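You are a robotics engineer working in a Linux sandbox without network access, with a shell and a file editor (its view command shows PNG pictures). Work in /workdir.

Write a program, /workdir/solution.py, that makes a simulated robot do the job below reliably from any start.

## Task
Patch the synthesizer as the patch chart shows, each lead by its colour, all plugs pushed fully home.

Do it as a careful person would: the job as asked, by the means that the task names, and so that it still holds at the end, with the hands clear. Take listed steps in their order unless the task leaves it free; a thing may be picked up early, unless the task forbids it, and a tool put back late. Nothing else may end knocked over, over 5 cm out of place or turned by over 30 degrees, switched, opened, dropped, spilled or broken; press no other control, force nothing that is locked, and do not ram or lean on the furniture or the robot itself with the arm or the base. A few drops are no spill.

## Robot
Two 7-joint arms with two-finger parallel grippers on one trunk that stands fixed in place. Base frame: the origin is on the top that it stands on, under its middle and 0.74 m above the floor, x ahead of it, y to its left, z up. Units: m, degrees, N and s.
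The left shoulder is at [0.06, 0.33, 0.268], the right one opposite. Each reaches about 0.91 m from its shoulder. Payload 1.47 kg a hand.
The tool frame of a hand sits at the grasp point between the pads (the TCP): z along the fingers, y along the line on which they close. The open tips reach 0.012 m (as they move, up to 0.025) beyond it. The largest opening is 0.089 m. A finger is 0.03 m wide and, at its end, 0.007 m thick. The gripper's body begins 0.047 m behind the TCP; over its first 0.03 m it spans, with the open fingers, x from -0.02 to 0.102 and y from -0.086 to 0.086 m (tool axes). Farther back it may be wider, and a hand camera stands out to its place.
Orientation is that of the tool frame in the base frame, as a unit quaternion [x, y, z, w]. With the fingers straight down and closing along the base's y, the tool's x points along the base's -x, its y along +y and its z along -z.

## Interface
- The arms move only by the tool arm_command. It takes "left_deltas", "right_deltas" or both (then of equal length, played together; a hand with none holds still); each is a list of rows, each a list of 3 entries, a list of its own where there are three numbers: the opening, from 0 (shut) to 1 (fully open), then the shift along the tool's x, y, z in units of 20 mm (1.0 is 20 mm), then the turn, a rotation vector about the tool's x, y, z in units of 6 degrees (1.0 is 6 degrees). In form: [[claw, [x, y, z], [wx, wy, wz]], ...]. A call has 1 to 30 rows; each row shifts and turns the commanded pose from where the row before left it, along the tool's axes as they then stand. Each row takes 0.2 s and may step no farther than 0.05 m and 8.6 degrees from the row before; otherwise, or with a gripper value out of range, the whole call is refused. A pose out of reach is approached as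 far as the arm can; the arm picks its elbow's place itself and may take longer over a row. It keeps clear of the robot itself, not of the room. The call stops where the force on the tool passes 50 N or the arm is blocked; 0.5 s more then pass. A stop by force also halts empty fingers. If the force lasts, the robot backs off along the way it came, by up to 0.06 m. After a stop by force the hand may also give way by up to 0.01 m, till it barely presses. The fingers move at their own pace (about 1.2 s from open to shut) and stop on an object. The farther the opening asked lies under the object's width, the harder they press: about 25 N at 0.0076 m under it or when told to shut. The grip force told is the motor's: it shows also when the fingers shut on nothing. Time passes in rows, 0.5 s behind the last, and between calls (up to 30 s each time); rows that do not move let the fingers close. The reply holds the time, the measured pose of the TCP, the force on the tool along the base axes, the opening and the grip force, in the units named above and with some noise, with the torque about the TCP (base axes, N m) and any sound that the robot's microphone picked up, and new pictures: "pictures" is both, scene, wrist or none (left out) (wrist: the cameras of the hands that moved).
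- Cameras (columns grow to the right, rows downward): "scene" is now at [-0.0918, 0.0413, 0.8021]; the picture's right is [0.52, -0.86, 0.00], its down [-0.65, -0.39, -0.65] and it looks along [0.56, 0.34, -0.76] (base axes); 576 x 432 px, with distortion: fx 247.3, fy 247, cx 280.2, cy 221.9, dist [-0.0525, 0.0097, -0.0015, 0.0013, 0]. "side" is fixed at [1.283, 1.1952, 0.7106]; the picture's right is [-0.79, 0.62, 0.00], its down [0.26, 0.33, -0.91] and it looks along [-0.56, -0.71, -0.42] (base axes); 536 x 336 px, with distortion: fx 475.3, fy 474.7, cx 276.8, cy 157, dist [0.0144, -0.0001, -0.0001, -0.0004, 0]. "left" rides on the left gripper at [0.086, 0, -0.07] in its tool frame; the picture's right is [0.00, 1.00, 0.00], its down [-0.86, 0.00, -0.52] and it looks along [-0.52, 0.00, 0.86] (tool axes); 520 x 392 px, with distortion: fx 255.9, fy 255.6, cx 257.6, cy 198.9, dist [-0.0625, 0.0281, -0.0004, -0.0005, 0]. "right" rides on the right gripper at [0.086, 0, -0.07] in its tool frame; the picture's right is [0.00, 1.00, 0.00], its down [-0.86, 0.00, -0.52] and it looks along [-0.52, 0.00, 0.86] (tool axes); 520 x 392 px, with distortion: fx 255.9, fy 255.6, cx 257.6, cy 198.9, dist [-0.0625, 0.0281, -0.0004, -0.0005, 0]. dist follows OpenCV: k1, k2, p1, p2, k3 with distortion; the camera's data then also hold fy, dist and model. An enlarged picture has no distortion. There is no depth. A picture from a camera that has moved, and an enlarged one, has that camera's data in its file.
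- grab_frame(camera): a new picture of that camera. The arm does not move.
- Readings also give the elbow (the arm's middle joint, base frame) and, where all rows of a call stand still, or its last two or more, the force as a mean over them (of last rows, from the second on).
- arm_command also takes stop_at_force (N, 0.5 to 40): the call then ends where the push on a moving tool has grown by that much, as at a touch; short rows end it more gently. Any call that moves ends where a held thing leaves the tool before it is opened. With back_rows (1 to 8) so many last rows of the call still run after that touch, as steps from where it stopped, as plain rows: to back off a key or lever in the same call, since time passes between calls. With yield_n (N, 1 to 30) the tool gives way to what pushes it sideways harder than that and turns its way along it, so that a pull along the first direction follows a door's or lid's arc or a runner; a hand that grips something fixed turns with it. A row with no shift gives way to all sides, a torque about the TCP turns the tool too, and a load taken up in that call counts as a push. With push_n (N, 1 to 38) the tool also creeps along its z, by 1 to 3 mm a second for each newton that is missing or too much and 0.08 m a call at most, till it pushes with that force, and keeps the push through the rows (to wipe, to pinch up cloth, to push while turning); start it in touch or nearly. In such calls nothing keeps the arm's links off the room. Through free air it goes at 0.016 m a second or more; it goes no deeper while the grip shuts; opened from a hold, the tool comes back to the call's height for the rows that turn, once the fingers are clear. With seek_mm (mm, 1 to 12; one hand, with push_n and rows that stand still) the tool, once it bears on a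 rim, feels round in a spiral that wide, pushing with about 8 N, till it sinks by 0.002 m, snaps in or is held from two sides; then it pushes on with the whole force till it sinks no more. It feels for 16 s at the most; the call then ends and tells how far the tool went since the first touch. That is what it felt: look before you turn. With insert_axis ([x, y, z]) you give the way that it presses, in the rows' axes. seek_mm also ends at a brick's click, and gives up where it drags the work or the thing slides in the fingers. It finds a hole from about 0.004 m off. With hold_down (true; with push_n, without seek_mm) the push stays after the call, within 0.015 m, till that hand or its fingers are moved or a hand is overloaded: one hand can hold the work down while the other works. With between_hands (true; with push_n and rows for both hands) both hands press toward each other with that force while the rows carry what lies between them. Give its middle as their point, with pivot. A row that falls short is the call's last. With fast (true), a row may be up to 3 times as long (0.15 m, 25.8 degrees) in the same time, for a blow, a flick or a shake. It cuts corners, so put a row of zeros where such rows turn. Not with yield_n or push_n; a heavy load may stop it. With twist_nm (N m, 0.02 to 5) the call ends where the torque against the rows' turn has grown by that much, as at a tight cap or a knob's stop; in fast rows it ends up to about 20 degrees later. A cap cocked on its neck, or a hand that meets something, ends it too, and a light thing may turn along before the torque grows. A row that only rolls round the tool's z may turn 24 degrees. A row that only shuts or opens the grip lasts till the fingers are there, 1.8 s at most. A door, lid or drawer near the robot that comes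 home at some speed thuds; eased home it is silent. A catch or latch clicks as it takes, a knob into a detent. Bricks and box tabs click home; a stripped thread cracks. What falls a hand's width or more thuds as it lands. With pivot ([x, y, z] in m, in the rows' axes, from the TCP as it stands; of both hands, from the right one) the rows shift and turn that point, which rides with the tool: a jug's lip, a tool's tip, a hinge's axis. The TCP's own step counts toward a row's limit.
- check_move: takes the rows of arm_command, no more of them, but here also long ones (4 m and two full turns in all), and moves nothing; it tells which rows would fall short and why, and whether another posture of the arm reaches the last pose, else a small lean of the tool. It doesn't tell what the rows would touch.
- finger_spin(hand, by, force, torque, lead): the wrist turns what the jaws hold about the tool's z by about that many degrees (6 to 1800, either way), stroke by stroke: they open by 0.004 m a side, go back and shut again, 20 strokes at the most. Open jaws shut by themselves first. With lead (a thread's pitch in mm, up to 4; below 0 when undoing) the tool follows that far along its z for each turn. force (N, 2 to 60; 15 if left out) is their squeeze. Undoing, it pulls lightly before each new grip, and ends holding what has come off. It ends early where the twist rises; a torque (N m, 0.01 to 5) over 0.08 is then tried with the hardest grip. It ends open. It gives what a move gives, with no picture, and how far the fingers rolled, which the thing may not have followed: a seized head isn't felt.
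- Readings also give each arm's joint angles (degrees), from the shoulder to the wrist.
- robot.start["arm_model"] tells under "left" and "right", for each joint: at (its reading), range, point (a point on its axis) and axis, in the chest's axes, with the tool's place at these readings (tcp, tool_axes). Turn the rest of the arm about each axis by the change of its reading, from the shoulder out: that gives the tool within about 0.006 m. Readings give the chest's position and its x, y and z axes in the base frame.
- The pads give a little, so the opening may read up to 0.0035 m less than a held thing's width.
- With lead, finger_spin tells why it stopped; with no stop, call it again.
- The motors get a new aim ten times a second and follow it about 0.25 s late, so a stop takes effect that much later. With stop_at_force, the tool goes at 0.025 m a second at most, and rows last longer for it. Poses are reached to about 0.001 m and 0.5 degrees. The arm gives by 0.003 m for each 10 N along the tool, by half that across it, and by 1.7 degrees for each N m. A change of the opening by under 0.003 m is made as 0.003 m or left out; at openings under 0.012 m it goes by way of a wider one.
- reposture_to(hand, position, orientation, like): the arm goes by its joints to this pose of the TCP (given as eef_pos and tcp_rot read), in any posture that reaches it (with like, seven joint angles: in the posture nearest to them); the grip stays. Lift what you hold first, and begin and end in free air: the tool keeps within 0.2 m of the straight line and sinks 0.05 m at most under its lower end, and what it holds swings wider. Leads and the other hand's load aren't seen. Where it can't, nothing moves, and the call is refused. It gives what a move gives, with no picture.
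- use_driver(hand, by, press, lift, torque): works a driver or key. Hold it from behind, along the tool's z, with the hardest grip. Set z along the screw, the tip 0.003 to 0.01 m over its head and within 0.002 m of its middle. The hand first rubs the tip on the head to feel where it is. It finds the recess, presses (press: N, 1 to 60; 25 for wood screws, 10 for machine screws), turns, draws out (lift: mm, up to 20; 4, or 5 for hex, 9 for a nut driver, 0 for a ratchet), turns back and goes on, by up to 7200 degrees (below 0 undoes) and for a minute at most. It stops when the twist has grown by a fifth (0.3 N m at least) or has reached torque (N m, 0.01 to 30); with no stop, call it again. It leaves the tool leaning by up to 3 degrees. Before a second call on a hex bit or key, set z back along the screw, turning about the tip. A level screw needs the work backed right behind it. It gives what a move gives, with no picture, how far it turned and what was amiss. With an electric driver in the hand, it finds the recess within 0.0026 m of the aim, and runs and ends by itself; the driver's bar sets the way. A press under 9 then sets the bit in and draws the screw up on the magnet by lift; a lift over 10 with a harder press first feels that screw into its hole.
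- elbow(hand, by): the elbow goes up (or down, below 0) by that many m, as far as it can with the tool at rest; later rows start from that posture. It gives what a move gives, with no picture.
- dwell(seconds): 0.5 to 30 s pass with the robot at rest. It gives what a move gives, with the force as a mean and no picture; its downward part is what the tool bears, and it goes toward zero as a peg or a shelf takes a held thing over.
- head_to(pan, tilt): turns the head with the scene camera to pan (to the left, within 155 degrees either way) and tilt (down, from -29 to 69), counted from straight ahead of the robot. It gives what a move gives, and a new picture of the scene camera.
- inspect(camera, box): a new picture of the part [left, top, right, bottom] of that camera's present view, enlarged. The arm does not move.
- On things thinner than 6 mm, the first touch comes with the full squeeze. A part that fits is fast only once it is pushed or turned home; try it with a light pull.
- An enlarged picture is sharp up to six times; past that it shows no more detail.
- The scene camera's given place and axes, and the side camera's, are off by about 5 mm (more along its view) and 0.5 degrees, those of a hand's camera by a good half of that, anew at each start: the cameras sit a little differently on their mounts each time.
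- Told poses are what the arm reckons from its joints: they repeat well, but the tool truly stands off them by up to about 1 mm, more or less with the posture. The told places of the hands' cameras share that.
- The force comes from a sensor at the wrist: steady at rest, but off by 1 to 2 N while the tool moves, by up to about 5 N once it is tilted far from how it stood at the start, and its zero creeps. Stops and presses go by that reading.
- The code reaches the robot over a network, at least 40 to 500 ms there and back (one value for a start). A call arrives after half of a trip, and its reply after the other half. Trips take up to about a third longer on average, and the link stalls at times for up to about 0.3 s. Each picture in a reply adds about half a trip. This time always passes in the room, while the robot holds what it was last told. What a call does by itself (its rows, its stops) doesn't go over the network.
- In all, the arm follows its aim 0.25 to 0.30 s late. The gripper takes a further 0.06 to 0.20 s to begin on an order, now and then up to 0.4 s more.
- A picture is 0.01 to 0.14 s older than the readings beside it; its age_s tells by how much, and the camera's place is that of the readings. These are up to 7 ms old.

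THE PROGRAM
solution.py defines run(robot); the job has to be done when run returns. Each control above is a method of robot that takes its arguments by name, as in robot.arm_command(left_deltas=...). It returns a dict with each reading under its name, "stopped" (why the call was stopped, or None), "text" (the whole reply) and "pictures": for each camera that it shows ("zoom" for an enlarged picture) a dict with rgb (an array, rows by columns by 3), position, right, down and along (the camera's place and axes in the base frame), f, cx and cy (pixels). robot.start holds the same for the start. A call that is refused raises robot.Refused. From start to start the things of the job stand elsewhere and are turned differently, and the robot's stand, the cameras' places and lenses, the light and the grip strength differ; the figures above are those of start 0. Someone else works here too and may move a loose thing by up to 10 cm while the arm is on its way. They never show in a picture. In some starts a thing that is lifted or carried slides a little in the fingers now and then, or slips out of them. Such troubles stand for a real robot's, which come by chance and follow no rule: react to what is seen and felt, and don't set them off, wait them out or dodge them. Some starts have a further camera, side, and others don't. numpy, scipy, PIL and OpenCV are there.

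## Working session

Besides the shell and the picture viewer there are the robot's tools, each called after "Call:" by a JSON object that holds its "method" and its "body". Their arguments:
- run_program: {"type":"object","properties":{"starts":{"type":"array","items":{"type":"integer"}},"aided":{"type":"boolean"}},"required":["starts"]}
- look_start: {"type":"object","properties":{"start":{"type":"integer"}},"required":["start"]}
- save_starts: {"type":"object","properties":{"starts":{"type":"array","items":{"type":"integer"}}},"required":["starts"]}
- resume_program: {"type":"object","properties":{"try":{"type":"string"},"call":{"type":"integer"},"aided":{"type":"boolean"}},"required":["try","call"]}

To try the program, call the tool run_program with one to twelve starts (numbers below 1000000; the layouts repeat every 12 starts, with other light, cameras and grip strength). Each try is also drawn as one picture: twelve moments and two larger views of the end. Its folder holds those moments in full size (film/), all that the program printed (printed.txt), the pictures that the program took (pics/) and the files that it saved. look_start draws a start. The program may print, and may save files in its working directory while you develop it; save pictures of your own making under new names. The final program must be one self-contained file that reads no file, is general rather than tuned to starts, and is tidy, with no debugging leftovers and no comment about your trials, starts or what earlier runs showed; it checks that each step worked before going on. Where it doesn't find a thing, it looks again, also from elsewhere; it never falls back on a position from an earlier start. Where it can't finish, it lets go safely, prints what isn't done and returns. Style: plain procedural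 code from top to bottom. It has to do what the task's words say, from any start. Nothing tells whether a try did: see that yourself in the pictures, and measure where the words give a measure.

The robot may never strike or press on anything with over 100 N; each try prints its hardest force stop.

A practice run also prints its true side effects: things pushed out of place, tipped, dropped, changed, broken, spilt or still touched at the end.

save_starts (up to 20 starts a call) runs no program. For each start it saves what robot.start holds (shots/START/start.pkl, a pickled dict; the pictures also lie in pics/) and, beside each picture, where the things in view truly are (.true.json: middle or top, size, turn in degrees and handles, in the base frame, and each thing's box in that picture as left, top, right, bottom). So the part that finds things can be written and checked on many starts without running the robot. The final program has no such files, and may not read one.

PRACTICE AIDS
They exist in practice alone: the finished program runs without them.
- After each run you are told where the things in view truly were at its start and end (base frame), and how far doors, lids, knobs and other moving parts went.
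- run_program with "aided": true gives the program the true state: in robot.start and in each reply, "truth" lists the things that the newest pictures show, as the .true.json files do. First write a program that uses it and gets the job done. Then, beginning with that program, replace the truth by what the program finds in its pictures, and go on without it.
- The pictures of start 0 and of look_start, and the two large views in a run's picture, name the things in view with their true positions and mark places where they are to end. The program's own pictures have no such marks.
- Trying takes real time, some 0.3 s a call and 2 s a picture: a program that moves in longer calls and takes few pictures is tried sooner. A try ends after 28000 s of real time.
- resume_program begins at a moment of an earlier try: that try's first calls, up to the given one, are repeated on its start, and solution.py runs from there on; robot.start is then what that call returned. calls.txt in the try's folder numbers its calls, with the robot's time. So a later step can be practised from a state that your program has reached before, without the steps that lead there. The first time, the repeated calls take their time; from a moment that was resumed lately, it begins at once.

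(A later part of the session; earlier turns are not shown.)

Call:
{"method": "run_program", "body": {"starts": [108,109,110,111,112,113,114,115,116,117,118,119], "aided": true}}

```text
start 108: the program ran to its end; ended at 2736 s after 2112 calls; force stops 0; side effects: synth case was pushed out of place; picture: runs/015_start108/film.png
truly, at the start (base frame, m): red patch lead middle [0.441, 0.655, 0.003]; red patch plug middle [0.497, 0.558, 0.007], turned -8.0 degrees; red patch plug middle [0.464, 0.545, 0.007], turned -150.0 degrees; yellow patch lead middle [0.617, -0.027, 0.015]; yellow patch plug middle [0.638, -0.137, 0.019], turned -7.0 degrees; yellow patch plug middle [0.602, -0.138, 0.019], turned -167.0 degrees; blue patch lead middle [0.612, 0.293, 0.015]; blue patch plug middle [0.632, 0.183, 0.019], turned -14.0 degrees; blue patch plug middle [0.596, 0.182, 0.019], turned -145.0 degrees; green patch lead middle [0.536, 0.292, 0.015]; green patch plug middle [0.557, 0.181, 0.019], turned -13.0 degrees; green patch plug middle [0.521, 0.18, 0.019], turned -160.0 degrees; orange patch lead middle [0.2, 0.58, 0.003]; orange patch plug middle [0.239, 0.475, 0.007], turned 2.0 degrees; orange patch plug middle [0.204, 0.468, 0.007], turned -157.0 degrees; purple patch lead middle [0.542, -0.028, 0.015]
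truly, at the end (base frame, m): red patch lead middle [0.455, -0.269, 0.051]; red patch plug middle [0.353, -0.254, 0.048], turned 20.0 degrees; red patch plug middle [0.496, -0.264, 0.009], turned 146.0 degrees; yellow patch lead middle [0.465, -0.294, 0.025]; yellow patch plug middle [0.321, -0.267, 0.048], turned 25.0 degrees; yellow patch plug middle [0.54, -0.175, 0.048], turned 38.0 degrees; blue patch lead middle [0.441, -0.33, 0.02]; blue patch plug middle [0.384, -0.241, 0.048], turned 28.0 degrees; blue patch plug middle [0.415, -0.228, 0.048], turned 178.0 degrees; green patch lead middle [0.499, -0.291, 0.038]; green patch plug middle [0.446, -0.214, 0.048], turned 24.0 degrees; green patch plug middle [0.509, -0.188, 0.048], turned -157.0 degrees; orange patch lead middle [0.546, -0.256, 0.046]; orange patch plug middle [0.478, -0.202, 0.048], turned 11.0 degrees; orange patch plug middle [0.603, -0.148, 0.048], turned -157.0 degrees; purple patch lead middle [0.649, -0.243, 0.024]
Setback: the left arm finds no way: it found no way there; nothing moved
Setback: the left arm finds no way: it found no way there; nothing moved
Setback: the left arm finds no way: it found no way there; nothing moved
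Setback: the left arm finds no way: it found no way there; nothing moved
Setback: the left arm finds no way: it found no way there; nothing moved
Setback: the left arm finds no way: it found no way there; nothing moved
Setback: the left arm finds no way: it found no way there; nothing moved
Setback: the left arm finds no way: it found no way there; nothing moved
Setback: the left arm finds no way: it found no way there; nothing moved
Setback: the left arm finds no way: it found no way there; nothing moved
Setback: the left arm finds no way: it found no way there; nothing moved
Setback: the left arm finds no way: it found no way there; nothing moved
Setback: the left arm finds no way: it found no way there; nothing moved
Setback: the left arm finds no way: it found no way there; nothing moved
Setback: the left arm finds no way: it found no way there; nothing moved
Setback: the left arm finds no way: it found no way there; nothing moved
Setback: the left arm finds no way: it found no way there; nothing moved
Setback: the left arm finds no way: it found no way there; nothing moved
Setback: the left arm finds no way: it found no way there; nothing moved
Setback: the left arm finds no way: it found no way there; nothing moved
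Setback: the left arm finds no way: it found no way there; nothing moved
Setback: the left arm finds no way: it found no way there; nothing moved
Setback: the red plug is not seen clearly
Setback: the left arm did not get there
Setback: the red plug is not where it was seen
Setback: a place is out of the left arm's reach
Setback: the red plug is not where it was seen
Setback: the red plug is not seen clearly
Setback: the red lead has caught or slipped
Not done: no red plug is in jack 1.

start 109: the program ran to its end; ended at 3088 s after 2303 calls; force stops 1, the hardest at 50 N; side effects: none; picture: runs/015_start109/film.png
truly, at the start (base frame, m): red patch lead middle [0.369, 0.52, 0.003]; red patch plug middle [0.444, 0.437, 0.007], turned 4.0 degrees; red patch plug middle [0.414, 0.417, 0.007], turned -138.0 degrees; yellow patch lead middle [0.613, -0.108, 0.015]; yellow patch plug middle [0.64, -0.217, 0.019], turned -4.0 degrees; yellow patch plug middle [0.604, -0.22, 0.019], turned -164.0 degrees; blue patch lead middle [0.588, 0.212, 0.015]; blue patch plug middle [0.615, 0.102, 0.019], turned -11.0 degrees; blue patch plug middle [0.579, 0.099, 0.019], turned -142.0 degrees; green patch lead middle [0.513, 0.206, 0.015]; green patch plug middle [0.54, 0.096, 0.019], turned -9.0 degrees; green patch plug middle [0.504, 0.093, 0.019], turned -157.0 degrees; orange patch lead middle [0.188, 0.472, 0.003]; orange patch plug middle [0.236, 0.371, 0.007], turned 8.0 degrees; orange patch plug middle [0.202, 0.361, 0.007], turned -152.0 degrees; purple patch lead middle [0.538, -0.114, 0.015]
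truly, at the end (base frame, m): red patch lead middle [0.556, -0.188, 0.04]; red patch plug middle [0.46, -0.216, 0.048], turned 95.0 degrees; red patch plug middle [0.454, -0.148, 0.048], turned 96.0 degrees; yellow patch lead middle [0.532, -0.056, 0.031]; yellow patch plug middle [0.457, -0.182, 0.048], turned 98.0 degrees; yellow patch plug middle [0.438, 0.055, 0.048], turned -159.0 degrees; blue patch lead middle [0.557, -0.087, 0.026]; blue patch plug middle [0.452, -0.114, 0.048], turned 112.0 degrees; blue patch plug middle [0.449, -0.08, 0.048], turned -105.0 degrees; green patch lead middle [0.537, -0.019, 0.044]; green patch plug middle [0.446, -0.046, 0.048], turned 5.0 degrees; green patch plug middle [0.441, 0.021, 0.048], turned -85.0 degrees; orange patch lead middle [0.543, 0.057, 0.034]; orange patch plug middle [0.444, -0.013, 0.048], turned 93.0 degrees; orange patch plug middle [0.433, 0.123, 0.048], turned -86.0 degrees; purple patch lead middle [0.539, 0.134, 0.028]
Setback: the left arm finds no way: it found no way there; nothing moved
Setback: the left arm finds no way: it found no way there; nothing moved
Setback: the left arm finds no way: it found no way there; nothing moved
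Setback: the left arm finds no way: it found no way there; nothing moved
Setback: the left arm finds no way: it found no way there; nothing moved
Setback: the left arm finds no way: it found no way there; nothing moved
Setback: the left arm finds no way: it found no way there; nothing moved
Setback: the left arm finds no way: it found no way there; nothing moved
Setback: the left arm finds no way: it found no way there; nothing moved
Setback: the left arm finds no way: it found no way there; nothing moved
Setback: the fingers do not get down to the orange plug
Setback: the left arm finds no way: it found no way there; nothing moved
Setback: the left arm finds no way: it found no way there; nothing moved
Setback: the fingers do not get down to the orange plug
Setback: the left arm finds no way: it found no way there; nothing moved
Setback: the left arm finds no way: it found no way there; nothing moved
Setback: the fingers do not get down to the orange plug
Setback: the left arm finds no way: it found no way there; nothing moved
Setback: the left arm finds no way: it found no way there; nothing moved
Setback: the fingers do not get down to the orange plug
Setback: the left arm finds no way: it found no way there; nothing moved
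Setback: the fingers do not get down to the orange plug
All leads are patched and every plug is home.

start 110: the program ran to its end; ended at 1927 s after 1502 calls; force stops 1, the hardest at 141 N; side effects: synth red lead a on the floor; synth red lead b on the floor; picture: runs/015_start110/film.png
truly, at the start (base frame, m): red patch lead middle [0.396, 0.498, 0.003]; red patch plug middle [0.449, 0.399, 0.007], turned -10.0 degrees; red patch plug middle [0.415, 0.387, 0.007], turned -153.0 degrees; yellow patch lead middle [0.61, -0.153, 0.015]; yellow patch plug middle [0.625, -0.264, 0.019], turned -10.0 degrees; yellow patch plug middle [0.589, -0.263, 0.019], turned -170.0 degrees; blue patch lead middle [0.62, 0.167, 0.015]; blue patch plug middle [0.635, 0.056, 0.019], turned -17.0 degrees; blue patch plug middle [0.599, 0.057, 0.019], turned -148.0 degrees; green patch lead middle [0.545, 0.169, 0.015]; green patch plug middle [0.56, 0.058, 0.019], turned -16.0 degrees; green patch plug middle [0.524, 0.059, 0.019], turned -163.0 degrees; orange patch lead middle [0.23, 0.513, 0.003]; orange patch plug middle [0.23, 0.401, 0.007], turned -18.0 degrees; orange patch plug middle [0.195, 0.407, 0.007], turned -177.0 degrees; purple patch lead middle [0.535, -0.151, 0.015]
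truly, at the end (base frame, m): red patch lead middle [-0.142, 0.409, -0.731]; red patch plug middle [-0.207, 0.457, -0.733], turned -54.0 degrees; red patch plug middle [-0.274, 0.382, -0.733], turned -93.0 degrees; yellow patch lead middle [0.56, -0.066, 0.026]; yellow patch plug middle [0.49, -0.206, 0.02], turned 108.0 degrees; yellow patch plug middle [0.456, 0.028, 0.048], turned 92.0 degrees; blue patch lead middle [0.561, -0.125, 0.027]; blue patch plug middle [0.454, -0.142, 0.048], turned -95.0 degrees; blue patch plug middle [0.454, -0.108, 0.048], turned -98.0 degrees; green patch lead middle [0.55, -0.055, 0.045]; green patch plug middle [0.455, -0.074, 0.048], turned -93.0 degrees; green patch plug middle [0.456, -0.006, 0.048], turned -91.0 degrees; orange patch lead middle [0.237, 0.509, 0.003]; orange patch plug middle [0.232, 0.398, 0.007], turned -18.0 degrees; orange patch plug middle [0.2, 0.402, 0.007], turned 177.0 degrees; purple patch lead middle [0.565, 0.098, 0.029]
Setback: the left arm did not get there
Setback: the left arm did not get there
Setback: the bracing hand has met something
Setback: the left arm finds no way: it found no way there; nothing moved
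Setback: the left arm finds no way: it found no way there; nothing moved
Setback: the left arm finds no way: it found no way there; nothing moved
Setback: the left arm finds no way: it found no way there; nothing moved
Setback: the left arm finds no way: it found no way there; nothing moved
Setback: the left arm finds no way: it found no way there; nothing moved
Setback: the left arm finds no way: it found no way there; nothing moved
Setback: the left arm finds no way: it found no way there; nothing moved
Setback: the left arm did not get there
Setback: the left arm finds no way: it found no way there; nothing moved
Setback: the left arm finds no way: it found no way there; nothing moved
Setback: the left arm finds no way: it found no way there; nothing moved
Setback: the left arm finds no way: it found no way there; nothing moved
Setback: the left arm finds no way: it found no way there; nothing moved
Setback: the orange plug is not where it was seen
Setback: the left arm finds no way: it found no way there; nothing moved
Setback: the red plug is not where it was seen
Setback: the red plug is not where it was seen
Setback: the left arm finds no way: it found no way there; nothing moved
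Setback: the red plug is not where it was seen
Setback: the left arm finds no way: it found no way there; nothing moved
Setback: the red plug is not where it was seen
Setback: the left arm finds no way: it found no way there; nothing moved
Setback: the red plug is not where it was seen
Setback: the left arm finds no way: it found no way there; nothing moved
Setback: the red plug is not where it was seen
Setback: the left arm finds no way: it found no way there; nothing moved
Setback: the red plug is not where it was seen
Setback: the left arm finds no way: it found no way there; nothing moved
Setback: the red plug is not where it was seen
Not done: no red plug is in jack 1; no red plug is in jack 3; no orange plug is in jack 7; no orange plug is in jack 11; the plug in jack 2 may not be fully home.

start 111: the program ran to its end; ended at 3180 s after 2250 calls; force stops 0; side effects: none; picture: runs/015_start111/film.png
truly, at the start (base frame, m): red patch lead middle [0.432, 0.657, 0.003]; red patch plug middle [0.475, 0.553, 0.007], turned -16.0 degrees; red patch plug middle [0.44, 0.545, 0.007], turned -158.0 degrees; yellow patch lead middle [0.612, -0.03, 0.015]; yellow patch plug middle [0.624, -0.141, 0.019], turned -11.0 degrees; yellow patch plug middle [0.588, -0.139, 0.019], turned -172.0 degrees; blue patch lead middle [0.63, 0.29, 0.015]; blue patch plug middle [0.642, 0.178, 0.019], turned -18.0 degrees; blue patch plug middle [0.606, 0.18, 0.019], turned -150.0 degrees; green patch lead middle [0.555, 0.294, 0.015]; green patch plug middle [0.567, 0.182, 0.019], turned -17.0 degrees; green patch plug middle [0.531, 0.184, 0.019], turned -164.0 degrees; orange patch lead middle [0.221, 0.636, 0.003]; orange patch plug middle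 [0.276, 0.538, 0.007], turned 11.0 degrees; orange patch plug middle [0.242, 0.526, 0.007], turned -148.0 degrees; purple patch lead middle [0.537, -0.026, 0.015]
truly, at the end (base frame, m): red patch lead middle [0.594, -0.029, 0.026]; red patch plug middle [0.467, -0.107, 0.048], turned 85.0 degrees; red patch plug middle [0.557, 0.117, 0.022], turned -33.0 degrees; yellow patch lead middle [0.565, 0.042, 0.038]; yellow patch plug middle [0.471, -0.073, 0.048], turned 84.0 degrees; yellow patch plug middle [0.501, 0.163, 0.048], turned 87.0 degrees; blue patch lead middle [0.589, -0.004, 0.027]; blue patch plug middle [0.48, -0.006, 0.048], turned 84.0 degrees; blue patch plug middle [0.484, 0.028, 0.048], turned -102.0 degrees; green patch lead middle [0.578, 0.083, 0.051]; green patch plug middle [0.488, 0.062, 0.048], turned 92.0 degrees; green patch plug middle [0.497, 0.129, 0.048], turned -97.0 degrees; orange patch lead middle [0.603, 0.143, 0.031]; orange patch plug middle [0.493, 0.095, 0.048], turned 88.0 degrees; orange patch plug middle [0.509, 0.23, 0.048], turned -98.0 degrees; purple patch lead middle [0.593, 0.219, 0.038]
Setback: the left arm finds no way: it found no way there; nothing moved
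Setback: the red plug is not in the fingers
Setback: the red plug is not seen clearly
Setback: the red lead has caught or slipped
Setback: the red plug is not where it was seen
Setback: the fingers do not get down to the red plug
Setback: the fingers do not get down to the red plug
Setback: the fingers do not get down to the red plug
Setback: the fingers do not get down to the red plug
Setback: the fingers do not get down to the red plug
Setback: the fingers do not get down to the red plug
Setback: the fingers do not get down to the red plug
Setback: the fingers do not get down to the red plug
Setback: the red plug is not in the fingers
Setback: the red lead has caught or slipped
Setback: the red plug is not where it was seen
Setback: the red plug is not where it was seen
Setback: the red plug is not where it was seen
Setback: the red plug is not where it was seen
Setback: the red plug is not where it was seen
Setback: the red plug is not where it was seen
Setback: the red plug is not where it was seen
Setback: the red plug is not where it was seen
Setback: the red plug is not where it was seen
Setback: the red plug is not where it was seen
Setback: the red plug is not where it was seen
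Setback: the red plug is not where it was seen
Setback: the red plug is not where it was seen
Setback: the red plug is not seen clearly
Not done: no red plug is in jack 3.

start 112: the program ran to its end; ended at 1458 s after 1079 calls; force stops 0; side effects: none; picture: runs/015_start112/film.png
truly, at the start (base frame, m): red patch lead middle [0.525, 0.478, 0.003]; red patch plug middle [0.49, 0.372, 0.007], turned -56.0 degrees; red patch plug middle [0.458, 0.388, 0.007], turned 161.0 degrees; yellow patch lead middle [0.614, -0.194, 0.015]; yellow patch plug middle [0.637, -0.304, 0.019], turned -6.0 degrees; yellow patch plug middle [0.601, -0.306, 0.019], turned -166.0 degrees; blue patch lead middle [0.601, 0.126, 0.015]; blue patch plug middle [0.624, 0.016, 0.019], turned -13.0 degrees; blue patch plug middle [0.588, 0.014, 0.019], turned -144.0 degrees; green patch lead middle [0.526, 0.123, 0.015]; green patch plug middle [0.549, 0.012, 0.019], turned -12.0 degrees; green patch plug middle [0.513, 0.011, 0.019], turned -159.0 degrees; orange patch lead middle [0.371, 0.464, 0.003]; orange patch plug middle [0.341, 0.356, 0.007], turned -34.0 degrees; orange patch plug middle [0.308, 0.371, 0.007], turned 167.0 degrees; purple patch lead middle [0.539, -0.197, 0.015]
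truly, at the end (base frame, m): red patch lead middle [0.519, -0.276, 0.031]; red patch plug middle [0.457, -0.296, 0.048], turned -88.0 degrees; red patch plug middle [0.454, -0.228, 0.048], turned -87.0 degrees; yellow patch lead middle [0.536, -0.14, 0.034]; yellow patch plug middle [0.455, -0.262, 0.048], turned 96.0 degrees; yellow patch plug middle [0.446, -0.025, 0.048], turned 95.0 degrees; blue patch lead middle [0.56, -0.17, 0.028]; blue patch plug middle [0.453, -0.194, 0.048], turned 112.0 degrees; blue patch plug middle [0.451, -0.16, 0.048], turned 98.0 degrees; green patch lead middle [0.534, -0.081, 0.028]; green patch plug middle [0.45, -0.126, 0.048], turned 94.0 degrees; green patch plug middle [0.447, -0.058, 0.048], turned -88.0 degrees; orange patch lead middle [0.55, -0.021, 0.032]; orange patch plug middle [0.448, -0.092, 0.048], turned 91.0 degrees; orange patch plug middle [0.443, 0.043, 0.048], turned -90.0 degrees; purple patch lead middle [0.55, 0.043, 0.029]
All leads are patched and every plug is home.

start 113: the program ran to its end; ended at 2841 s after 2154 calls; force stops 1, the hardest at 182 N; side effects: none; picture: runs/015_start113/film.png
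truly, at the start (base frame, m): red patch lead middle [0.466, 0.69, 0.003]; red patch plug middle [0.475, 0.578, 0.007], turned -24.0 degrees; red patch plug middle [0.439, 0.581, 0.007], turned -177.0 degrees; yellow patch lead middle [0.595, -0.026, 0.015]; yellow patch plug middle [0.611, -0.137, 0.019], turned -9.0 degrees; yellow patch plug middle [0.575, -0.136, 0.019], turned -170.0 degrees; blue patch lead middle [0.602, 0.295, 0.015]; blue patch plug middle [0.618, 0.183, 0.019], turned -17.0 degrees; blue patch plug middle [0.582, 0.184, 0.019], turned -148.0 degrees; green patch lead middle [0.527, 0.296, 0.015]; green patch plug middle [0.543, 0.185, 0.019], turned -15.0 degrees; green patch plug middle [0.507, 0.186, 0.019], turned -162.0 degrees; orange patch lead middle [0.218, 0.63, 0.003]; orange patch plug middle [0.271, 0.531, 0.007], turned 10.0 degrees; orange patch plug middle [0.237, 0.519, 0.007], turned -149.0 degrees; purple patch lead middle [0.52, -0.024, 0.015]
truly, at the end (base frame, m): red patch lead middle [0.504, 0.692, 0.003]; red patch plug middle [0.475, 0.586, 0.007], turned -173.0 degrees; red patch plug middle [0.458, 0.59, 0.007], turned 170.0 degrees; yellow patch lead middle [0.52, 0.034, 0.032]; yellow patch plug middle [0.433, -0.083, 0.048], turned 90.0 degrees; yellow patch plug middle [0.438, 0.154, 0.048], turned -99.0 degrees; blue patch lead middle [0.541, -0.002, 0.026]; blue patch plug middle [0.434, -0.015, 0.048], turned -94.0 degrees; blue patch plug middle [0.435, 0.019, 0.048], turned 98.0 degrees; green patch lead middle [0.531, 0.057, 0.048]; green patch plug middle [0.435, 0.053, 0.048], turned -91.0 degrees; green patch plug middle [0.437, 0.121, 0.048], turned -91.0 degrees; orange patch lead middle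 [0.237, 0.621, 0.003]; orange patch plug middle [0.263, 0.513, 0.007], turned -4.0 degrees; orange patch plug middle [0.237, 0.509, 0.007], turned -165.0 degrees; purple patch lead middle [0.532, 0.215, 0.037]
Setback: the left arm did not get there
Setback: the plug in jack 2 is not seen
Setback: the left arm finds no way: it found no way there; nothing moved
Setback: the plug in jack 2 is not seen
Setback: the left arm finds no way: it found no way there; nothing moved
Setback: the left arm finds no way: it found no way there; nothing moved
Setback: the left arm finds no way: it found no way there; nothing moved
Setback: the left arm finds no way: it found no way there; nothing moved
Setback: the left arm finds no way: it found no way there; nothing moved
Setback: the left arm finds no way: it found no way there; nothing moved
Setback: the left arm finds no way: it found no way there; nothing moved
Setback: the fingers do not get down to the red plug
Setback: the fingers do not get down to the orange plug
Setback: the left arm finds no way: it found no way there; nothing moved
Setback: the fingers do not get down to the red plug
Setback: the fingers do not get down to the red plug
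Setback: the fingers do not get down to the orange plug
Setback: the left arm finds no way: it found no way there; nothing moved
Setback: the fingers do not get down to the red plug
Setback: the fingers do not get down to the red plug
Setback: the left arm finds no way: it found no way there; nothing moved
Setback: the left arm finds no way: it found no way there; nothing moved
Setback: the fingers do not get down to the red plug
Setback: the fingers do not get down to the red plug
Setback: the left arm finds no way: it found no way there; nothing moved
Setback: the fingers do not get down to the orange plug
Setback: the left arm finds no way: it found no way there; nothing moved
Setback: the left arm finds no way: it found no way there; nothing moved
Setback: the left arm finds no way: it found no way there; nothing moved
Setback: the left arm finds no way: it found no way there; nothing moved
Setback: the left arm finds no way: it found no way there; nothing moved
Setback: the fingers do not get down to the red plug
Not done: no red plug is in jack 1; no red plug is in jack 3; no orange plug is in jack 7; no orange plug is in jack 11.

start 114: the program ran to its end; ended at 2957 s after 2356 calls; force stops 0; side effects: none; picture: runs/015_start114/film.png
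truly, at the start (base frame, m): red patch lead middle [0.468, 0.65, 0.003]; red patch plug middle [0.501, 0.542, 0.007], turned -21.0 degrees; red patch plug middle [0.465, 0.538, 0.007], turned -164.0 degrees; yellow patch lead middle [0.602, -0.012, 0.015]; yellow patch plug middle [0.621, -0.123, 0.019], turned -8.0 degrees; yellow patch plug middle [0.585, -0.123, 0.019], turned -168.0 degrees; blue patch lead middle [0.599, 0.308, 0.015]; blue patch plug middle [0.618, 0.197, 0.019], turned -15.0 degrees; blue patch plug middle [0.582, 0.197, 0.019], turned -146.0 degrees; green patch lead middle [0.524, 0.308, 0.015]; green patch plug middle [0.543, 0.197, 0.019], turned -13.0 degrees; green patch plug middle [0.507, 0.196, 0.019], turned -161.0 degrees; orange patch lead middle [0.268, 0.627, 0.003]; orange patch plug middle [0.293, 0.517, 0.007], turned -5.0 degrees; orange patch plug middle [0.257, 0.515, 0.007], turned -164.0 degrees; purple patch lead middle [0.527, -0.013, 0.015]
truly, at the end (base frame, m): red patch lead middle [0.65, 0.599, 0.004]; red patch plug middle [0.548, 0.617, 0.007], turned 56.0 degrees; red patch plug middle [0.542, 0.587, 0.007], turned -33.0 degrees; yellow patch lead middle [0.527, 0.047, 0.037]; yellow patch plug middle [0.441, -0.075, 0.048], turned 93.0 degrees; yellow patch plug middle [0.44, 0.163, 0.048], turned -179.0 degrees; blue patch lead middle [0.549, 0.012, 0.029]; blue patch plug middle [0.441, -0.007, 0.048], turned 92.0 degrees; blue patch plug middle [0.44, 0.027, 0.048], turned -96.0 degrees; green patch lead middle [0.537, 0.086, 0.029]; green patch plug middle [0.44, 0.061, 0.048], turned 94.0 degrees; green patch plug middle [0.439, 0.129, 0.048], turned -89.0 degrees; orange patch lead middle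 [0.545, 0.163, 0.04]; orange patch plug middle [0.44, 0.095, 0.048], turned 88.0 degrees; orange patch plug middle [0.439, 0.231, 0.048], turned -91.0 degrees; purple patch lead middle [0.528, 0.222, 0.032]
Setback: the left arm finds no way: it found no way there; nothing moved
Setback: the left arm finds no way: it found no way there; nothing moved
Setback: the left arm finds no way: it found no way there; nothing moved
Setback: the fingers do not get down to the red plug
Setback: the fingers do not get down to the red plug
Setback: the fingers do not get down to the red plug
Setback: the fingers do not get down to the red plug
Setback: the fingers do not get down to the red plug
Setback: the red plug is not where it was seen
Setback: the fingers do not get down to the red plug
Setback: the fingers do not get down to the red plug
Setback: the fingers do not get down to the red plug
Setback: the fingers do not get down to the red plug
Setback: the fingers do not get down to the red plug
Setback: the fingers do not get down to the red plug
Setback: the fingers do not get down to the red plug
Setback: the fingers do not get down to the red plug
Setback: the fingers do not get down to the red plug
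Setback: the fingers do not get down to the red plug
Setback: the fingers do not get down to the red plug
Setback: the fingers do not get down to the red plug
Setback: the fingers do not get down to the red plug
Setback: the fingers do not get down to the red plug
Setback: the fingers do not get down to the red plug
Setback: the fingers do not get down to the red plug
Setback: the fingers do not get down to the red plug
Setback: the fingers do not get down to the red plug
Setback: the fingers do not get down to the red plug
Setback: the fingers do not get down to the red plug
Setback: the fingers do not get down to the red plug
Not done: no red plug is in jack 1; no red plug is in jack 3.

start 115: the program ran to its end; ended at 1180 s after 1088 calls; force stops 0; side effects: none; picture: runs/015_start115/film.png
truly, at the start (base frame, m): red patch lead middle [0.416, 0.591, 0.005]; red patch plug middle [0.433, 0.479, 0.007], turned -180.0 degrees; red patch plug middle [0.399, 0.481, 0.007], turned 177.0 degrees; yellow patch lead middle [0.609, -0.14, 0.015]; yellow patch plug middle [0.627, -0.251, 0.019], turned -8.0 degrees; yellow patch plug middle [0.591, -0.251, 0.019], turned -169.0 degrees; blue patch lead middle [0.611, 0.18, 0.015]; blue patch plug middle [0.628, 0.069, 0.019], turned -15.0 degrees; blue patch plug middle [0.592, 0.069, 0.019], turned -147.0 degrees; green patch lead middle [0.536, 0.18, 0.015]; green patch plug middle [0.553, 0.069, 0.019], turned -14.0 degrees; green patch plug middle [0.517, 0.069, 0.019], turned -161.0 degrees; orange patch lead middle [0.369, 0.511, 0.003]; orange patch plug middle [0.349, 0.401, 0.007], turned -32.0 degrees; orange patch plug middle [0.314, 0.412, 0.007], turned -61.0 degrees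; purple patch lead middle [0.534, -0.14, 0.015]
truly, at the end (base frame, m): red patch lead middle [0.508, -0.223, 0.03]; red patch plug middle [0.448, -0.235, 0.048], turned -90.0 degrees; red patch plug middle [0.448, -0.167, 0.048], turned 88.0 degrees; yellow patch lead middle [0.534, -0.082, 0.036]; yellow patch plug middle [0.448, -0.201, 0.048], turned 95.0 degrees; yellow patch plug middle [0.449, 0.037, 0.048], turned 90.0 degrees; blue patch lead middle [0.556, -0.116, 0.029]; blue patch plug middle [0.448, -0.133, 0.048], turned -130.0 degrees; blue patch plug middle [0.448, -0.099, 0.048], turned 96.0 degrees; green patch lead middle [0.556, -0.037, 0.028]; green patch plug middle [0.449, -0.065, 0.048], turned 92.0 degrees; green patch plug middle [0.449, 0.003, 0.048], turned -93.0 degrees; orange patch lead middle [0.554, 0.036, 0.033]; orange patch plug middle [0.449, -0.031, 0.048], turned 88.0 degrees; orange patch plug middle [0.449, 0.105, 0.048], turned -92.0 degrees; purple patch lead middle [0.556, 0.107, 0.028]
All leads are patched and every plug is home.

start 116: the program ran to its end; ended at 1150 s after 1068 calls; force stops 0; side effects: none; picture: runs/015_start116/film.png
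truly, at the start (base frame, m): red patch lead middle [0.465, 0.664, 0.003]; red patch plug middle [0.445, 0.554, 0.007], turned -49.0 degrees; red patch plug middle [0.411, 0.566, 0.007], turned 169.0 degrees; yellow patch lead middle [0.593, 0.001, 0.015]; yellow patch plug middle [0.612, -0.11, 0.019], turned -8.0 degrees; yellow patch plug middle [0.576, -0.11, 0.019], turned -168.0 degrees; blue patch lead middle [0.593, 0.321, 0.015]; blue patch plug middle [0.612, 0.21, 0.019], turned -15.0 degrees; blue patch plug middle [0.576, 0.21, 0.019], turned -146.0 degrees; green patch lead middle [0.518, 0.321, 0.015]; green patch plug middle [0.536, 0.21, 0.019], turned -14.0 degrees; green patch plug middle [0.501, 0.21, 0.019], turned -161.0 degrees; orange patch lead middle [0.283, 0.603, 0.003]; orange patch plug middle [0.278, 0.491, 0.007], turned -21.0 degrees; orange patch plug middle [0.243, 0.498, 0.007], turned -180.0 degrees; purple patch lead middle [0.518, 0.001, 0.015]
truly, at the end (base frame, m): red patch lead middle [0.534, -0.054, 0.03]; red patch plug middle [0.433, -0.027, 0.048], turned -87.0 degrees; red patch plug middle [0.433, -0.095, 0.048], turned -92.0 degrees; yellow patch lead middle [0.518, 0.06, 0.046]; yellow patch plug middle [0.433, -0.061, 0.048], turned 103.0 degrees; yellow patch plug middle [0.432, 0.177, 0.048], turned -80.0 degrees; blue patch lead middle [0.541, 0.028, 0.029]; blue patch plug middle [0.433, 0.007, 0.048], turned -99.0 degrees; blue patch plug middle [0.432, 0.041, 0.048], turned 107.0 degrees; green patch lead middle [0.538, 0.101, 0.039]; green patch plug middle [0.432, 0.075, 0.048], turned -94.0 degrees; green patch plug middle [0.432, 0.143, 0.048], turned -90.0 degrees; orange patch lead middle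 [0.537, 0.167, 0.036]; orange patch plug middle [0.432, 0.109, 0.048], turned 92.0 degrees; orange patch plug middle [0.432, 0.245, 0.048], turned -90.0 degrees; purple patch lead middle [0.518, 0.243, 0.033]
Setback: the left arm finds no way: it found no way there; nothing moved
All leads are patched and every plug is home.

start 117: the program ran to its end; ended at 1456 s after 1073 calls; force stops 0; side effects: none; picture: runs/015_start117/film.png
truly, at the start (base frame, m): red patch lead middle [0.482, 0.686, 0.003]; red patch plug middle [0.49, 0.574, 0.007], turned -33.0 degrees; red patch plug middle [0.454, 0.577, 0.007], turned -177.0 degrees; yellow patch lead middle [0.617, -0.014, 0.015]; yellow patch plug middle [0.631, -0.126, 0.019], turned -10.0 degrees; yellow patch plug middle [0.595, -0.124, 0.019], turned -171.0 degrees; blue patch lead middle [0.63, 0.306, 0.015]; blue patch plug middle [0.644, 0.194, 0.019], turned -18.0 degrees; blue patch plug middle [0.608, 0.196, 0.019], turned -149.0 degrees; green patch lead middle [0.555, 0.309, 0.015]; green patch plug middle [0.569, 0.197, 0.019], turned -16.0 degrees; green patch plug middle [0.533, 0.199, 0.019], turned -163.0 degrees; orange patch lead middle [0.25, 0.605, 0.003]; orange patch plug middle [0.261, 0.493, 0.007], turned -12.0 degrees; orange patch plug middle [0.225, 0.495, 0.007], turned -171.0 degrees; purple patch lead middle [0.542, -0.011, 0.015]
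truly, at the end (base frame, m): red patch lead middle [0.561, -0.074, 0.03]; red patch plug middle [0.452, -0.103, 0.048], turned 104.0 degrees; red patch plug middle [0.455, -0.035, 0.048], turned -97.0 degrees; yellow patch lead middle [0.544, 0.05, 0.041]; yellow patch plug middle [0.453, -0.069, 0.048], turned -94.0 degrees; yellow patch plug middle [0.463, 0.169, 0.048], turned -95.0 degrees; blue patch lead middle [0.565, 0.015, 0.03]; blue patch plug middle [0.456, -0.001, 0.048], turned 100.0 degrees; blue patch plug middle [0.457, 0.033, 0.048], turned -96.0 degrees; green patch lead middle [0.559, 0.094, 0.037]; green patch plug middle [0.459, 0.067, 0.048], turned 91.0 degrees; green patch plug middle [0.461, 0.135, 0.048], turned -92.0 degrees; orange patch lead middle [0.567, 0.162, 0.031]; orange patch plug middle [0.46, 0.101, 0.048], turned 169.0 degrees; orange patch plug middle [0.465, 0.237, 0.048], turned -95.0 degrees; purple patch lead middle [0.549, 0.236, 0.033]
All leads are patched and every plug is home.

start 118: the program ran to its end; ended at 1495 s after 1302 calls; force stops 0; side effects: none; picture: runs/015_start118/film.png
truly, at the start (base frame, m): red patch lead middle [0.423, 0.474, 0.003]; red patch plug middle [0.462, 0.369, 0.007], turned -18.0 degrees; red patch plug middle [0.427, 0.362, 0.007], turned -160.0 degrees; yellow patch lead middle [0.621, -0.2, 0.015]; yellow patch plug middle [0.637, -0.311, 0.019], turned -10.0 degrees; yellow patch plug middle [0.601, -0.31, 0.019], turned -170.0 degrees; blue patch lead middle [0.63, 0.121, 0.015]; blue patch plug middle [0.645, 0.009, 0.019], turned -17.0 degrees; blue patch plug middle [0.609, 0.01, 0.019], turned -148.0 degrees; green patch lead middle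 [0.555, 0.122, 0.015]; green patch plug middle [0.57, 0.011, 0.019], turned -15.0 degrees; green patch plug middle [0.534, 0.012, 0.019], turned -163.0 degrees; orange patch lead middle [0.308, 0.387, 0.003]; orange patch plug middle [0.3, 0.275, 0.007], turned -22.0 degrees; orange patch plug middle [0.265, 0.284, 0.007], turned 179.0 degrees; purple patch lead middle [0.546, -0.198, 0.015]
truly, at the end (base frame, m): red patch lead middle [0.556, -0.274, 0.04]; red patch plug middle [0.457, -0.291, 0.048], turned 87.0 degrees; red patch plug middle [0.459, -0.223, 0.048], turned -93.0 degrees; yellow patch lead middle [0.545, -0.145, 0.036]; yellow patch plug middle [0.458, -0.257, 0.048], turned 147.0 degrees; yellow patch plug middle [0.465, -0.019, 0.048], turned -92.0 degrees; blue patch lead middle [0.568, -0.17, 0.029]; blue patch plug middle [0.46, -0.189, 0.048], turned 91.0 degrees; blue patch plug middle [0.461, -0.155, 0.048], turned 89.0 degrees; green patch lead middle [0.554, -0.084, 0.03]; green patch plug middle [0.462, -0.121, 0.048], turned 102.0 degrees; green patch plug middle [0.464, -0.053, 0.048], turned -92.0 degrees; orange patch lead middle [0.57, -0.027, 0.035]; orange patch plug middle [0.463, -0.087, 0.048], turned 78.0 degrees; orange patch plug middle [0.467, 0.049, 0.048], turned -93.0 degrees; purple patch lead middle [0.574, 0.042, 0.029]
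Setback: the fingers do not get down to the green plug
Setback: the fingers do not get down to the green plug
Setback: the fingers do not get down to the green plug
Setback: the fingers do not get down to the green plug
Setback: the fingers do not get down to the green plug
All leads are patched and every plug is home.

start 119: the program ran to its end; ended at 1688 s after 1090 calls; force stops 0; side effects: none; picture: runs/015_start119/film.png
truly, at the start (base frame, m): red patch lead middle [0.45, 0.545, 0.003]; red patch plug middle [0.467, 0.434, 0.007], turned -29.0 degrees; red patch plug middle [0.431, 0.435, 0.007], turned -172.0 degrees; yellow patch lead middle [0.612, -0.136, 0.015]; yellow patch plug middle [0.63, -0.247, 0.019], turned -8.0 degrees; yellow patch plug middle [0.594, -0.247, 0.019], turned -169.0 degrees; blue patch lead middle [0.613, 0.185, 0.015]; blue patch plug middle [0.631, 0.073, 0.019], turned -15.0 degrees; blue patch plug middle [0.595, 0.073, 0.019], turned -146.0 degrees; green patch lead middle [0.538, 0.185, 0.015]; green patch plug middle [0.556, 0.073, 0.019], turned -14.0 degrees; green patch plug middle [0.52, 0.074, 0.019], turned -161.0 degrees; orange patch lead middle [0.204, 0.523, 0.003]; orange patch plug middle [0.272, 0.433, 0.007], turned 19.0 degrees; orange patch plug middle [0.24, 0.417, 0.007], turned -140.0 degrees; purple patch lead middle [0.537, -0.136, 0.015]
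truly, at the end (base frame, m): red patch lead middle [0.549, -0.209, 0.041]; red patch plug middle [0.45, -0.231, 0.048], turned 89.0 degrees; red patch plug middle [0.45, -0.163, 0.048], turned 90.0 degrees; yellow patch lead middle [0.536, -0.075, 0.036]; yellow patch plug middle [0.45, -0.197, 0.048], turned 90.0 degrees; yellow patch plug middle [0.45, 0.041, 0.048], turned 97.0 degrees; blue patch lead middle [0.558, -0.109, 0.027]; blue patch plug middle [0.45, -0.129, 0.048], turned 176.0 degrees; blue patch plug middle [0.45, -0.095, 0.048], turned -161.0 degrees; green patch lead middle [0.543, -0.024, 0.029]; green patch plug middle [0.45, -0.061, 0.048], turned 93.0 degrees; green patch plug middle [0.45, 0.007, 0.048], turned -90.0 degrees; orange patch lead middle [0.556, 0.041, 0.036]; orange patch plug middle [0.45, -0.027, 0.048], turned 85.0 degrees; orange patch plug middle [0.45, 0.109, 0.048], turned -91.0 degrees; purple patch lead middle [0.558, 0.111, 0.029]
All leads are patched and every plug is home.
```

```bash
cd /workdir && python3 w/rep.py 15 112,115,116,117,119 | cut -c1-170
```

```text
== 112
  39 gre l5 z17.7 p-0/1.0 h(-4.9 20.5 -0.1) h(-6.7 20.5 3.4) H7.2(-0.5 -0.1) snap-0.6 pk10 seat0.3
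 152 gre l7 z18.7 p1/0.9 h(-5.6 19.5 -0.2) h(-4.8 19.5 0.3) H8.1(-0.1 0.1) snap0.5 pk14 seat-0.0
 255 blu l3 z17.3 p-1/0.8 h(-5.2 20.6 -0.2) h(-5.5 20.7 -0.1) H7.2(-0.2 0.2) snap0.5 pk14 seat0.3
 376 blu l4 z17.2 p-1/0.7 h(-5.1 19.6 -0.2) h(-4.2 19.6 -0.3) H7.9(-0.1 -0.3) snap0.9 pk16 seat0.5
 483 pur r9 z17.7 p-1/0.1 h(-5.8 19.7 0.4) h(-5.1 19.7 0.6) H6.1(-0.6 -0.1) snap0.0 pk23 seat0.4
 613 pur l11 z18.6 p1/0.3 h(-4.4 20.0 -0.5) h(-4.8 20.0 0.7) H7.8(-0.1 0.5) snap-0.4 pk16 seat0.5
 714 yel r8 z18.4 p-0/0.3 h(-6.1 19.9 1.1) h(-6.2 19.9 3.7) H7.6(0.1 -0.2) snap-1.5 pk9 seat-0.2
 827 yel r1 z18.5 p3/4.1 h(-5.2 20.1 -3.7) h(-4.5 20.2 -4.2) H6.3(0.1 -0.8) snap-0.6 pk20 seat-0.3
 928 ora l6 z7.9 p1/-0.2 h(-5.0 20.1 0.9) h(-5.6 20.1 1.4) H6.9(-0.1 -0.5) snap-0.0 pk13 seat0.5
1047 ora l10 z20.6 p4/3.3 h(-4.9 19.7 -3.1) h(-4.4 19.7 -3.0) H7.5(-0.1 -0.1) snap-0.7 pk15 seat0.0
1146 red l2 z6.6 p0/0.3 h(-3.8 20.6 -0.1) h(-4.5 20.6 0.7) H7.4(-0.3 -0.1) snap-0.5 pk20 seat-0.3
1272 red r0 z28.5 p-12 CR h(-4.6 19.2 12.8)
1314 red r0 z19.1 p2 CR/2.4 h(-4.8 22.2 -1.5) h(-4.6 22.2 -1.2) H8.2(-0.2 0.3) snap-1.2 pk15 seat-0.7 seat-0.8 seat-1.1 seat-1.5 seat-1.0 seat-1.1 seat-1.1 seat-0.9 seat-
== 115
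  32 gre l5 z17.7 p0/1.2 h(-4.9 19.5 -0.8) h(-3.9 19.5 -0.5) H7.2(0.3 0.1) snap1.5 pk19 seat0.7
 136 gre l7 z17.9 p-0 CR/0.8 h(-4.9 22.2 -0.3) h(-5.3 22.2 -0.2) H7.2(-0.2 -0.1) snap1.9 pk21 seat1.7
 222 blu l3 z17.4 p-0/1.0 h(-4.8 20.6 -0.4) h(-4.3 20.6 0.1) H8.2(-0.1 0.1) snap0.4 pk12 seat-0.3
 316 blu l4 z17.6 p-1/0.6 h(-3.9 20.3 0.1) h(-4.7 20.3 0.0) H6.3(-0.2 -0.4) snap0.2 pk15 seat-0.1
 395 pur r11 z19.0 p-1/-0.0 h(-5.7 20.1 0.3) h(-6.7 20.1 1.2) H6.1(-0.1 0.7) snap-0.9 pk20 seat-0.3
 500 pur l9 z17.2 p-1/0.4 h(-4.5 20.1 -0.4) h(-4.0 20.2 -0.5) H7.8(0.0 -0.4) snap0.5 pk22 seat0.2
 580 yel r8 z18.9 p-0/-0.2 h(-4.4 20.2 0.9) h(-4.7 20.2 0.7) H6.1(-0.6 0.5) snap-0.0 pk23 seat-0.5
 680 yel r1 z20.6 p6/5.6 h(-6.0 20.6 -4.8) h(-6.5 20.6 -4.5) H6.1(-0.1 0.1) snap-1.2 pk14 seat0.4
 758 ora l6 z8.7 p2/0.0 h(-4.3 20.2 -0.1) h(-3.6 20.2 -0.0) H7.6(-0.4 -0.2) snap1.0 pk13 seat1.0
 852 ora l10 z18.3 p3/3.6 h(-4.4 20.0 -3.3) h(-4.4 20.0 -3.7) H7.2(-0.0 -0.0) snap0.5 pk23 seat-0.3
 936 red l2 z5.5 p-0/1.3 h(-3.8 23.1 -1.0) h(-3.7 23.1 -0.1) H8.0(0.5 -0.1) snap-0.0 pk11 seat-0.1
1030 red r0 z26.0 p-14 CR h(-5.5 18.6 14.0)
1063 red r0 z18.7 p6 CR/7.5 h(-5.9 21.8 -7.2) h(-5.6 21.8 -7.3) H6.4(-0.4 -0.2) snap-0.9 pk22 seat-0.0 seat-0.0 seat0.3 seat-0.4 seat-0.2 seat-0.2 seat0.2 seat0.2 seat0.4
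== 116
  31 gre l5 z21.8 p3/1.2 h(-6.1 19.9 -0.7) h(-5.6 19.9 -0.6) H6.4(-0.1 -0.2) snap0.1 pk24 seat0.1
 134 gre l7 z19.2 p1/0.5 h(-5.8 21.0 -0.3) h(-5.7 21.0 -0.1) H7.0(0.2 -0.1) snap0.1 pk16 seat-0.1
 213 blu l3 z21.3 p3/0.8 h(-5.5 19.4 -0.3) h(-4.5 19.4 -0.5) H7.9(-0.2 0.1) snap1.5 pk10 seat0.8
 305 blu l4 z18.9 p0/0.4 h(-5.4 20.6 0.2) h(-5.7 20.6 0.2) H7.0(0.2 -0.4) snap-0.3 pk23 seat0.4
 391 pur l9 z21.1 p3/0.8 h(-5.4 20.7 -0.3) h(-5.1 20.7 -0.2) H7.0(0.0 0.2) snap-0.2 pk13 seat0.3
 484 pur l11 z18.8 p1/0.6 h(-5.2 20.5 -0.4) h(-5.5 20.5 0.1) H7.5(0.1 -0.3) snap0.4 pk20 seat0.5
 562 ora l6 z7.6 p3/0.6 h(-5.2 19.8 -0.2) h(-4.6 19.8 -0.2) H7.4(-0.1 -0.1) snap-0.3 pk11 seat0.2
 654 ora l10 z18.3 p-1/0.1 h(-5.4 20.1 0.1) h(-6.2 20.1 0.5) H8.0(-0.0 -0.1) snap-1.0 pk13 seat-0.0
 732 yel r8 z19.0 p1/1.0 h(-6.3 20.2 -0.6) h(-6.2 20.2 -0.7) H6.1(-0.0 -0.5) snap1.1 pk19 seat0.2
 830 yel r1 z19.5 p4/3.8 h(-4.6 20.3 -3.4) h(-5.5 20.3 -3.2) H7.0(-0.3 -0.3) snap-1.3 pk20 seat-0.5
 913 red l2 z7.9 p2/1.0 h(-5.9 19.7 0.1) !SET the left arm finds no way: it found no way there; nothing moved
 947 red l2 z8.1 p2/1.0 h(-5.3 20.3 -0.7) h(-5.5 20.3 -0.5) H6.2(0.2 -0.3) snap-0.3 pk15 seat-0.3
1041 red r0 z18.4 p0/0.9 h(-4.7 20.3 -0.4) h(-5.0 20.2 0.3) H6.7(-0.2 0.1) snap-0.5 pk12 seat-0.3 seat-0.5 seat-0.5 seat-0.8 seat-0.1 seat-0.5 seat-0.1 seat-0.3 seat-0.4 
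== 117
  39 gre l5 z18.1 p-0/0.2 h(-5.2 19.8 0.5) h(-4.7 19.8 0.0) H6.8(-0.9 0.0) snap-0.2 pk20 seat-0.1
 160 gre l7 z19.1 p1/0.8 h(-4.7 19.9 -0.1) h(-4.2 19.9 0.1) H6.1(-0.5 -0.0) snap0.3 pk17 seat-0.0
 267 blu l3 z17.8 p-1/0.1 h(-5.7 19.8 0.6) h(-5.2 19.8 1.2) H6.4(-0.5 0.4) snap-0.8 pk15 seat-0.4
 385 blu l4 z17.9 p-1/0.4 h(-5.4 19.1 0.1) h(-5.8 19.1 0.6) H7.4(-0.5 0.4) snap-0.2 pk18 seat-0.1
 487 pur l9 z18.4 p-0/0.2 h(-5.5 20.7 0.3) h(-4.3 20.7 0.6) H7.6(-0.5 0.7) snap-0.3 pk21 seat-0.1
 610 pur l11 z19.1 p-0/0.4 h(-5.5 19.6 -0.5) h(-5.2 19.6 0.6) H7.9(-0.1 0.3) snap-0.1 pk16 seat0.1
 714 ora l6 z4.8 p-2/-0.4 h(-5.0 19.8 1.0) h(-4.9 19.8 1.6) H6.7(-0.2 0.7) snap-0.9 pk18 seat-0.0
 847 ora l10 z21.0 p8 CR/8.1 h(-5.0 21.0 -8.0) h(-5.2 21.0 -7.8) H6.5(-0.1 -0.5) snap-1.3 pk26 seat-0.0
 952 yel r8 z19.9 p2/0.6 h(-6.9 19.9 0.4) h(-6.0 19.9 0.2) H6.6(-0.0 -0.2) snap0.0 pk16 seat0.5
1076 yel r1 z23.5 p11/9.3 h(-5.8 20.7 -9.0) h(-5.2 20.7 -9.0) H7.3(-0.3 -0.5) snap-3.0 pk20 seat-0.2
1181 red l0 z5.3 p-1/0.3 h(-5.9 19.9 0.5) h(-5.1 19.9 0.3) H6.1(-0.3 0.4) snap0.7 pk12 seat0.4
1313 red r2 z20.1 p2/0.8 h(-5.4 20.2 -0.4) h(-5.9 20.2 0.1) H8.3(0.0 -0.2) snap-0.7 pk12 seat-0.1 seat-0.0 seat0.4 seat0.4 seat0.2 seat-1.3 seat-1.3 seat-0.8 seat-0.3 sea
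== 119
  45 gre l5 z17.4 p-1/0.2 h(-5.7 19.9 0.5) h(-5.3 19.9 4.2) H7.3(-0.5 0.2) snap-1.1 pk16 seat0.2
 184 gre l7 z17.9 p-0/0.7 h(-4.9 20.4 -0.4) h(-4.7 20.4 -0.4) H7.7(0.2 -0.2) snap0.3 pk23 seat0.0
 310 blu l3 z19.0 p0/0.2 h(-4.4 20.3 -0.1) h(-4.4 20.3 0.3) H7.4(0.1 0.3) snap-0.1 pk20 seat0.4
 459 blu l4 z18.8 p0/-0.0 h(-4.9 19.6 0.2) h(-5.4 19.6 0.3) H7.4(0.1 0.1) snap-0.6 pk18 seat0.1
 581 pur r11 z19.3 p-1/0.3 h(-5.0 20.0 0.4) h(-5.0 19.9 2.7) H7.0(-0.3 0.1) snap-0.3 pk16 seat-0.2
 721 pur l9 z17.4 p-1/0.3 h(-5.0 20.2 -0.2) h(-5.0 20.2 0.2) H6.1(-0.0 0.2) snap-0.4 pk21 seat0.3
 844 yel r8 z18.4 p-0/0.1 h(-5.0 20.4 0.2) h(-5.7 20.4 1.8) H7.9(-0.3 -0.0) snap-1.2 pk18 seat-0.1
 986 yel r1 z21.9 p8/7.4 h(-4.4 20.7 -7.4) h(-4.3 20.7 -7.6) H7.7(-0.3 0.0) snap-1.2 pk10 seat0.2
1098 ora l6 z6.1 p-1/-0.0 h(-5.0 19.5 0.5) h(-2.7 19.5 -0.3) H6.9(0.5 -0.0) snap0.8 pk12 seat0.1
1238 ora l10 z19.4 p3/2.6 h(-4.3 20.9 -1.9) h(-4.8 20.9 -2.0) H7.5(-0.3 -0.2) snap-0.3 pk16 seat0.1
1353 red l2 z5.8 p-0/-0.0 h(-5.8 19.6 0.5) h(-4.7 19.5 2.0) H7.8(-0.6 1.0) snap-0.3 pk22 seat-0.6
1506 red r0 z19.1 p4 CR/4.7 h(-5.5 22.2 -3.6) h(-6.0 22.2 -3.8) H7.1(-0.4 -0.2) snap-1.3 pk21 seat-0.2 seat-0.3 seat-0.6 seat-0.6 seat-0.4 seat-0.8 seat-0.8 seat-0.6 seat
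```

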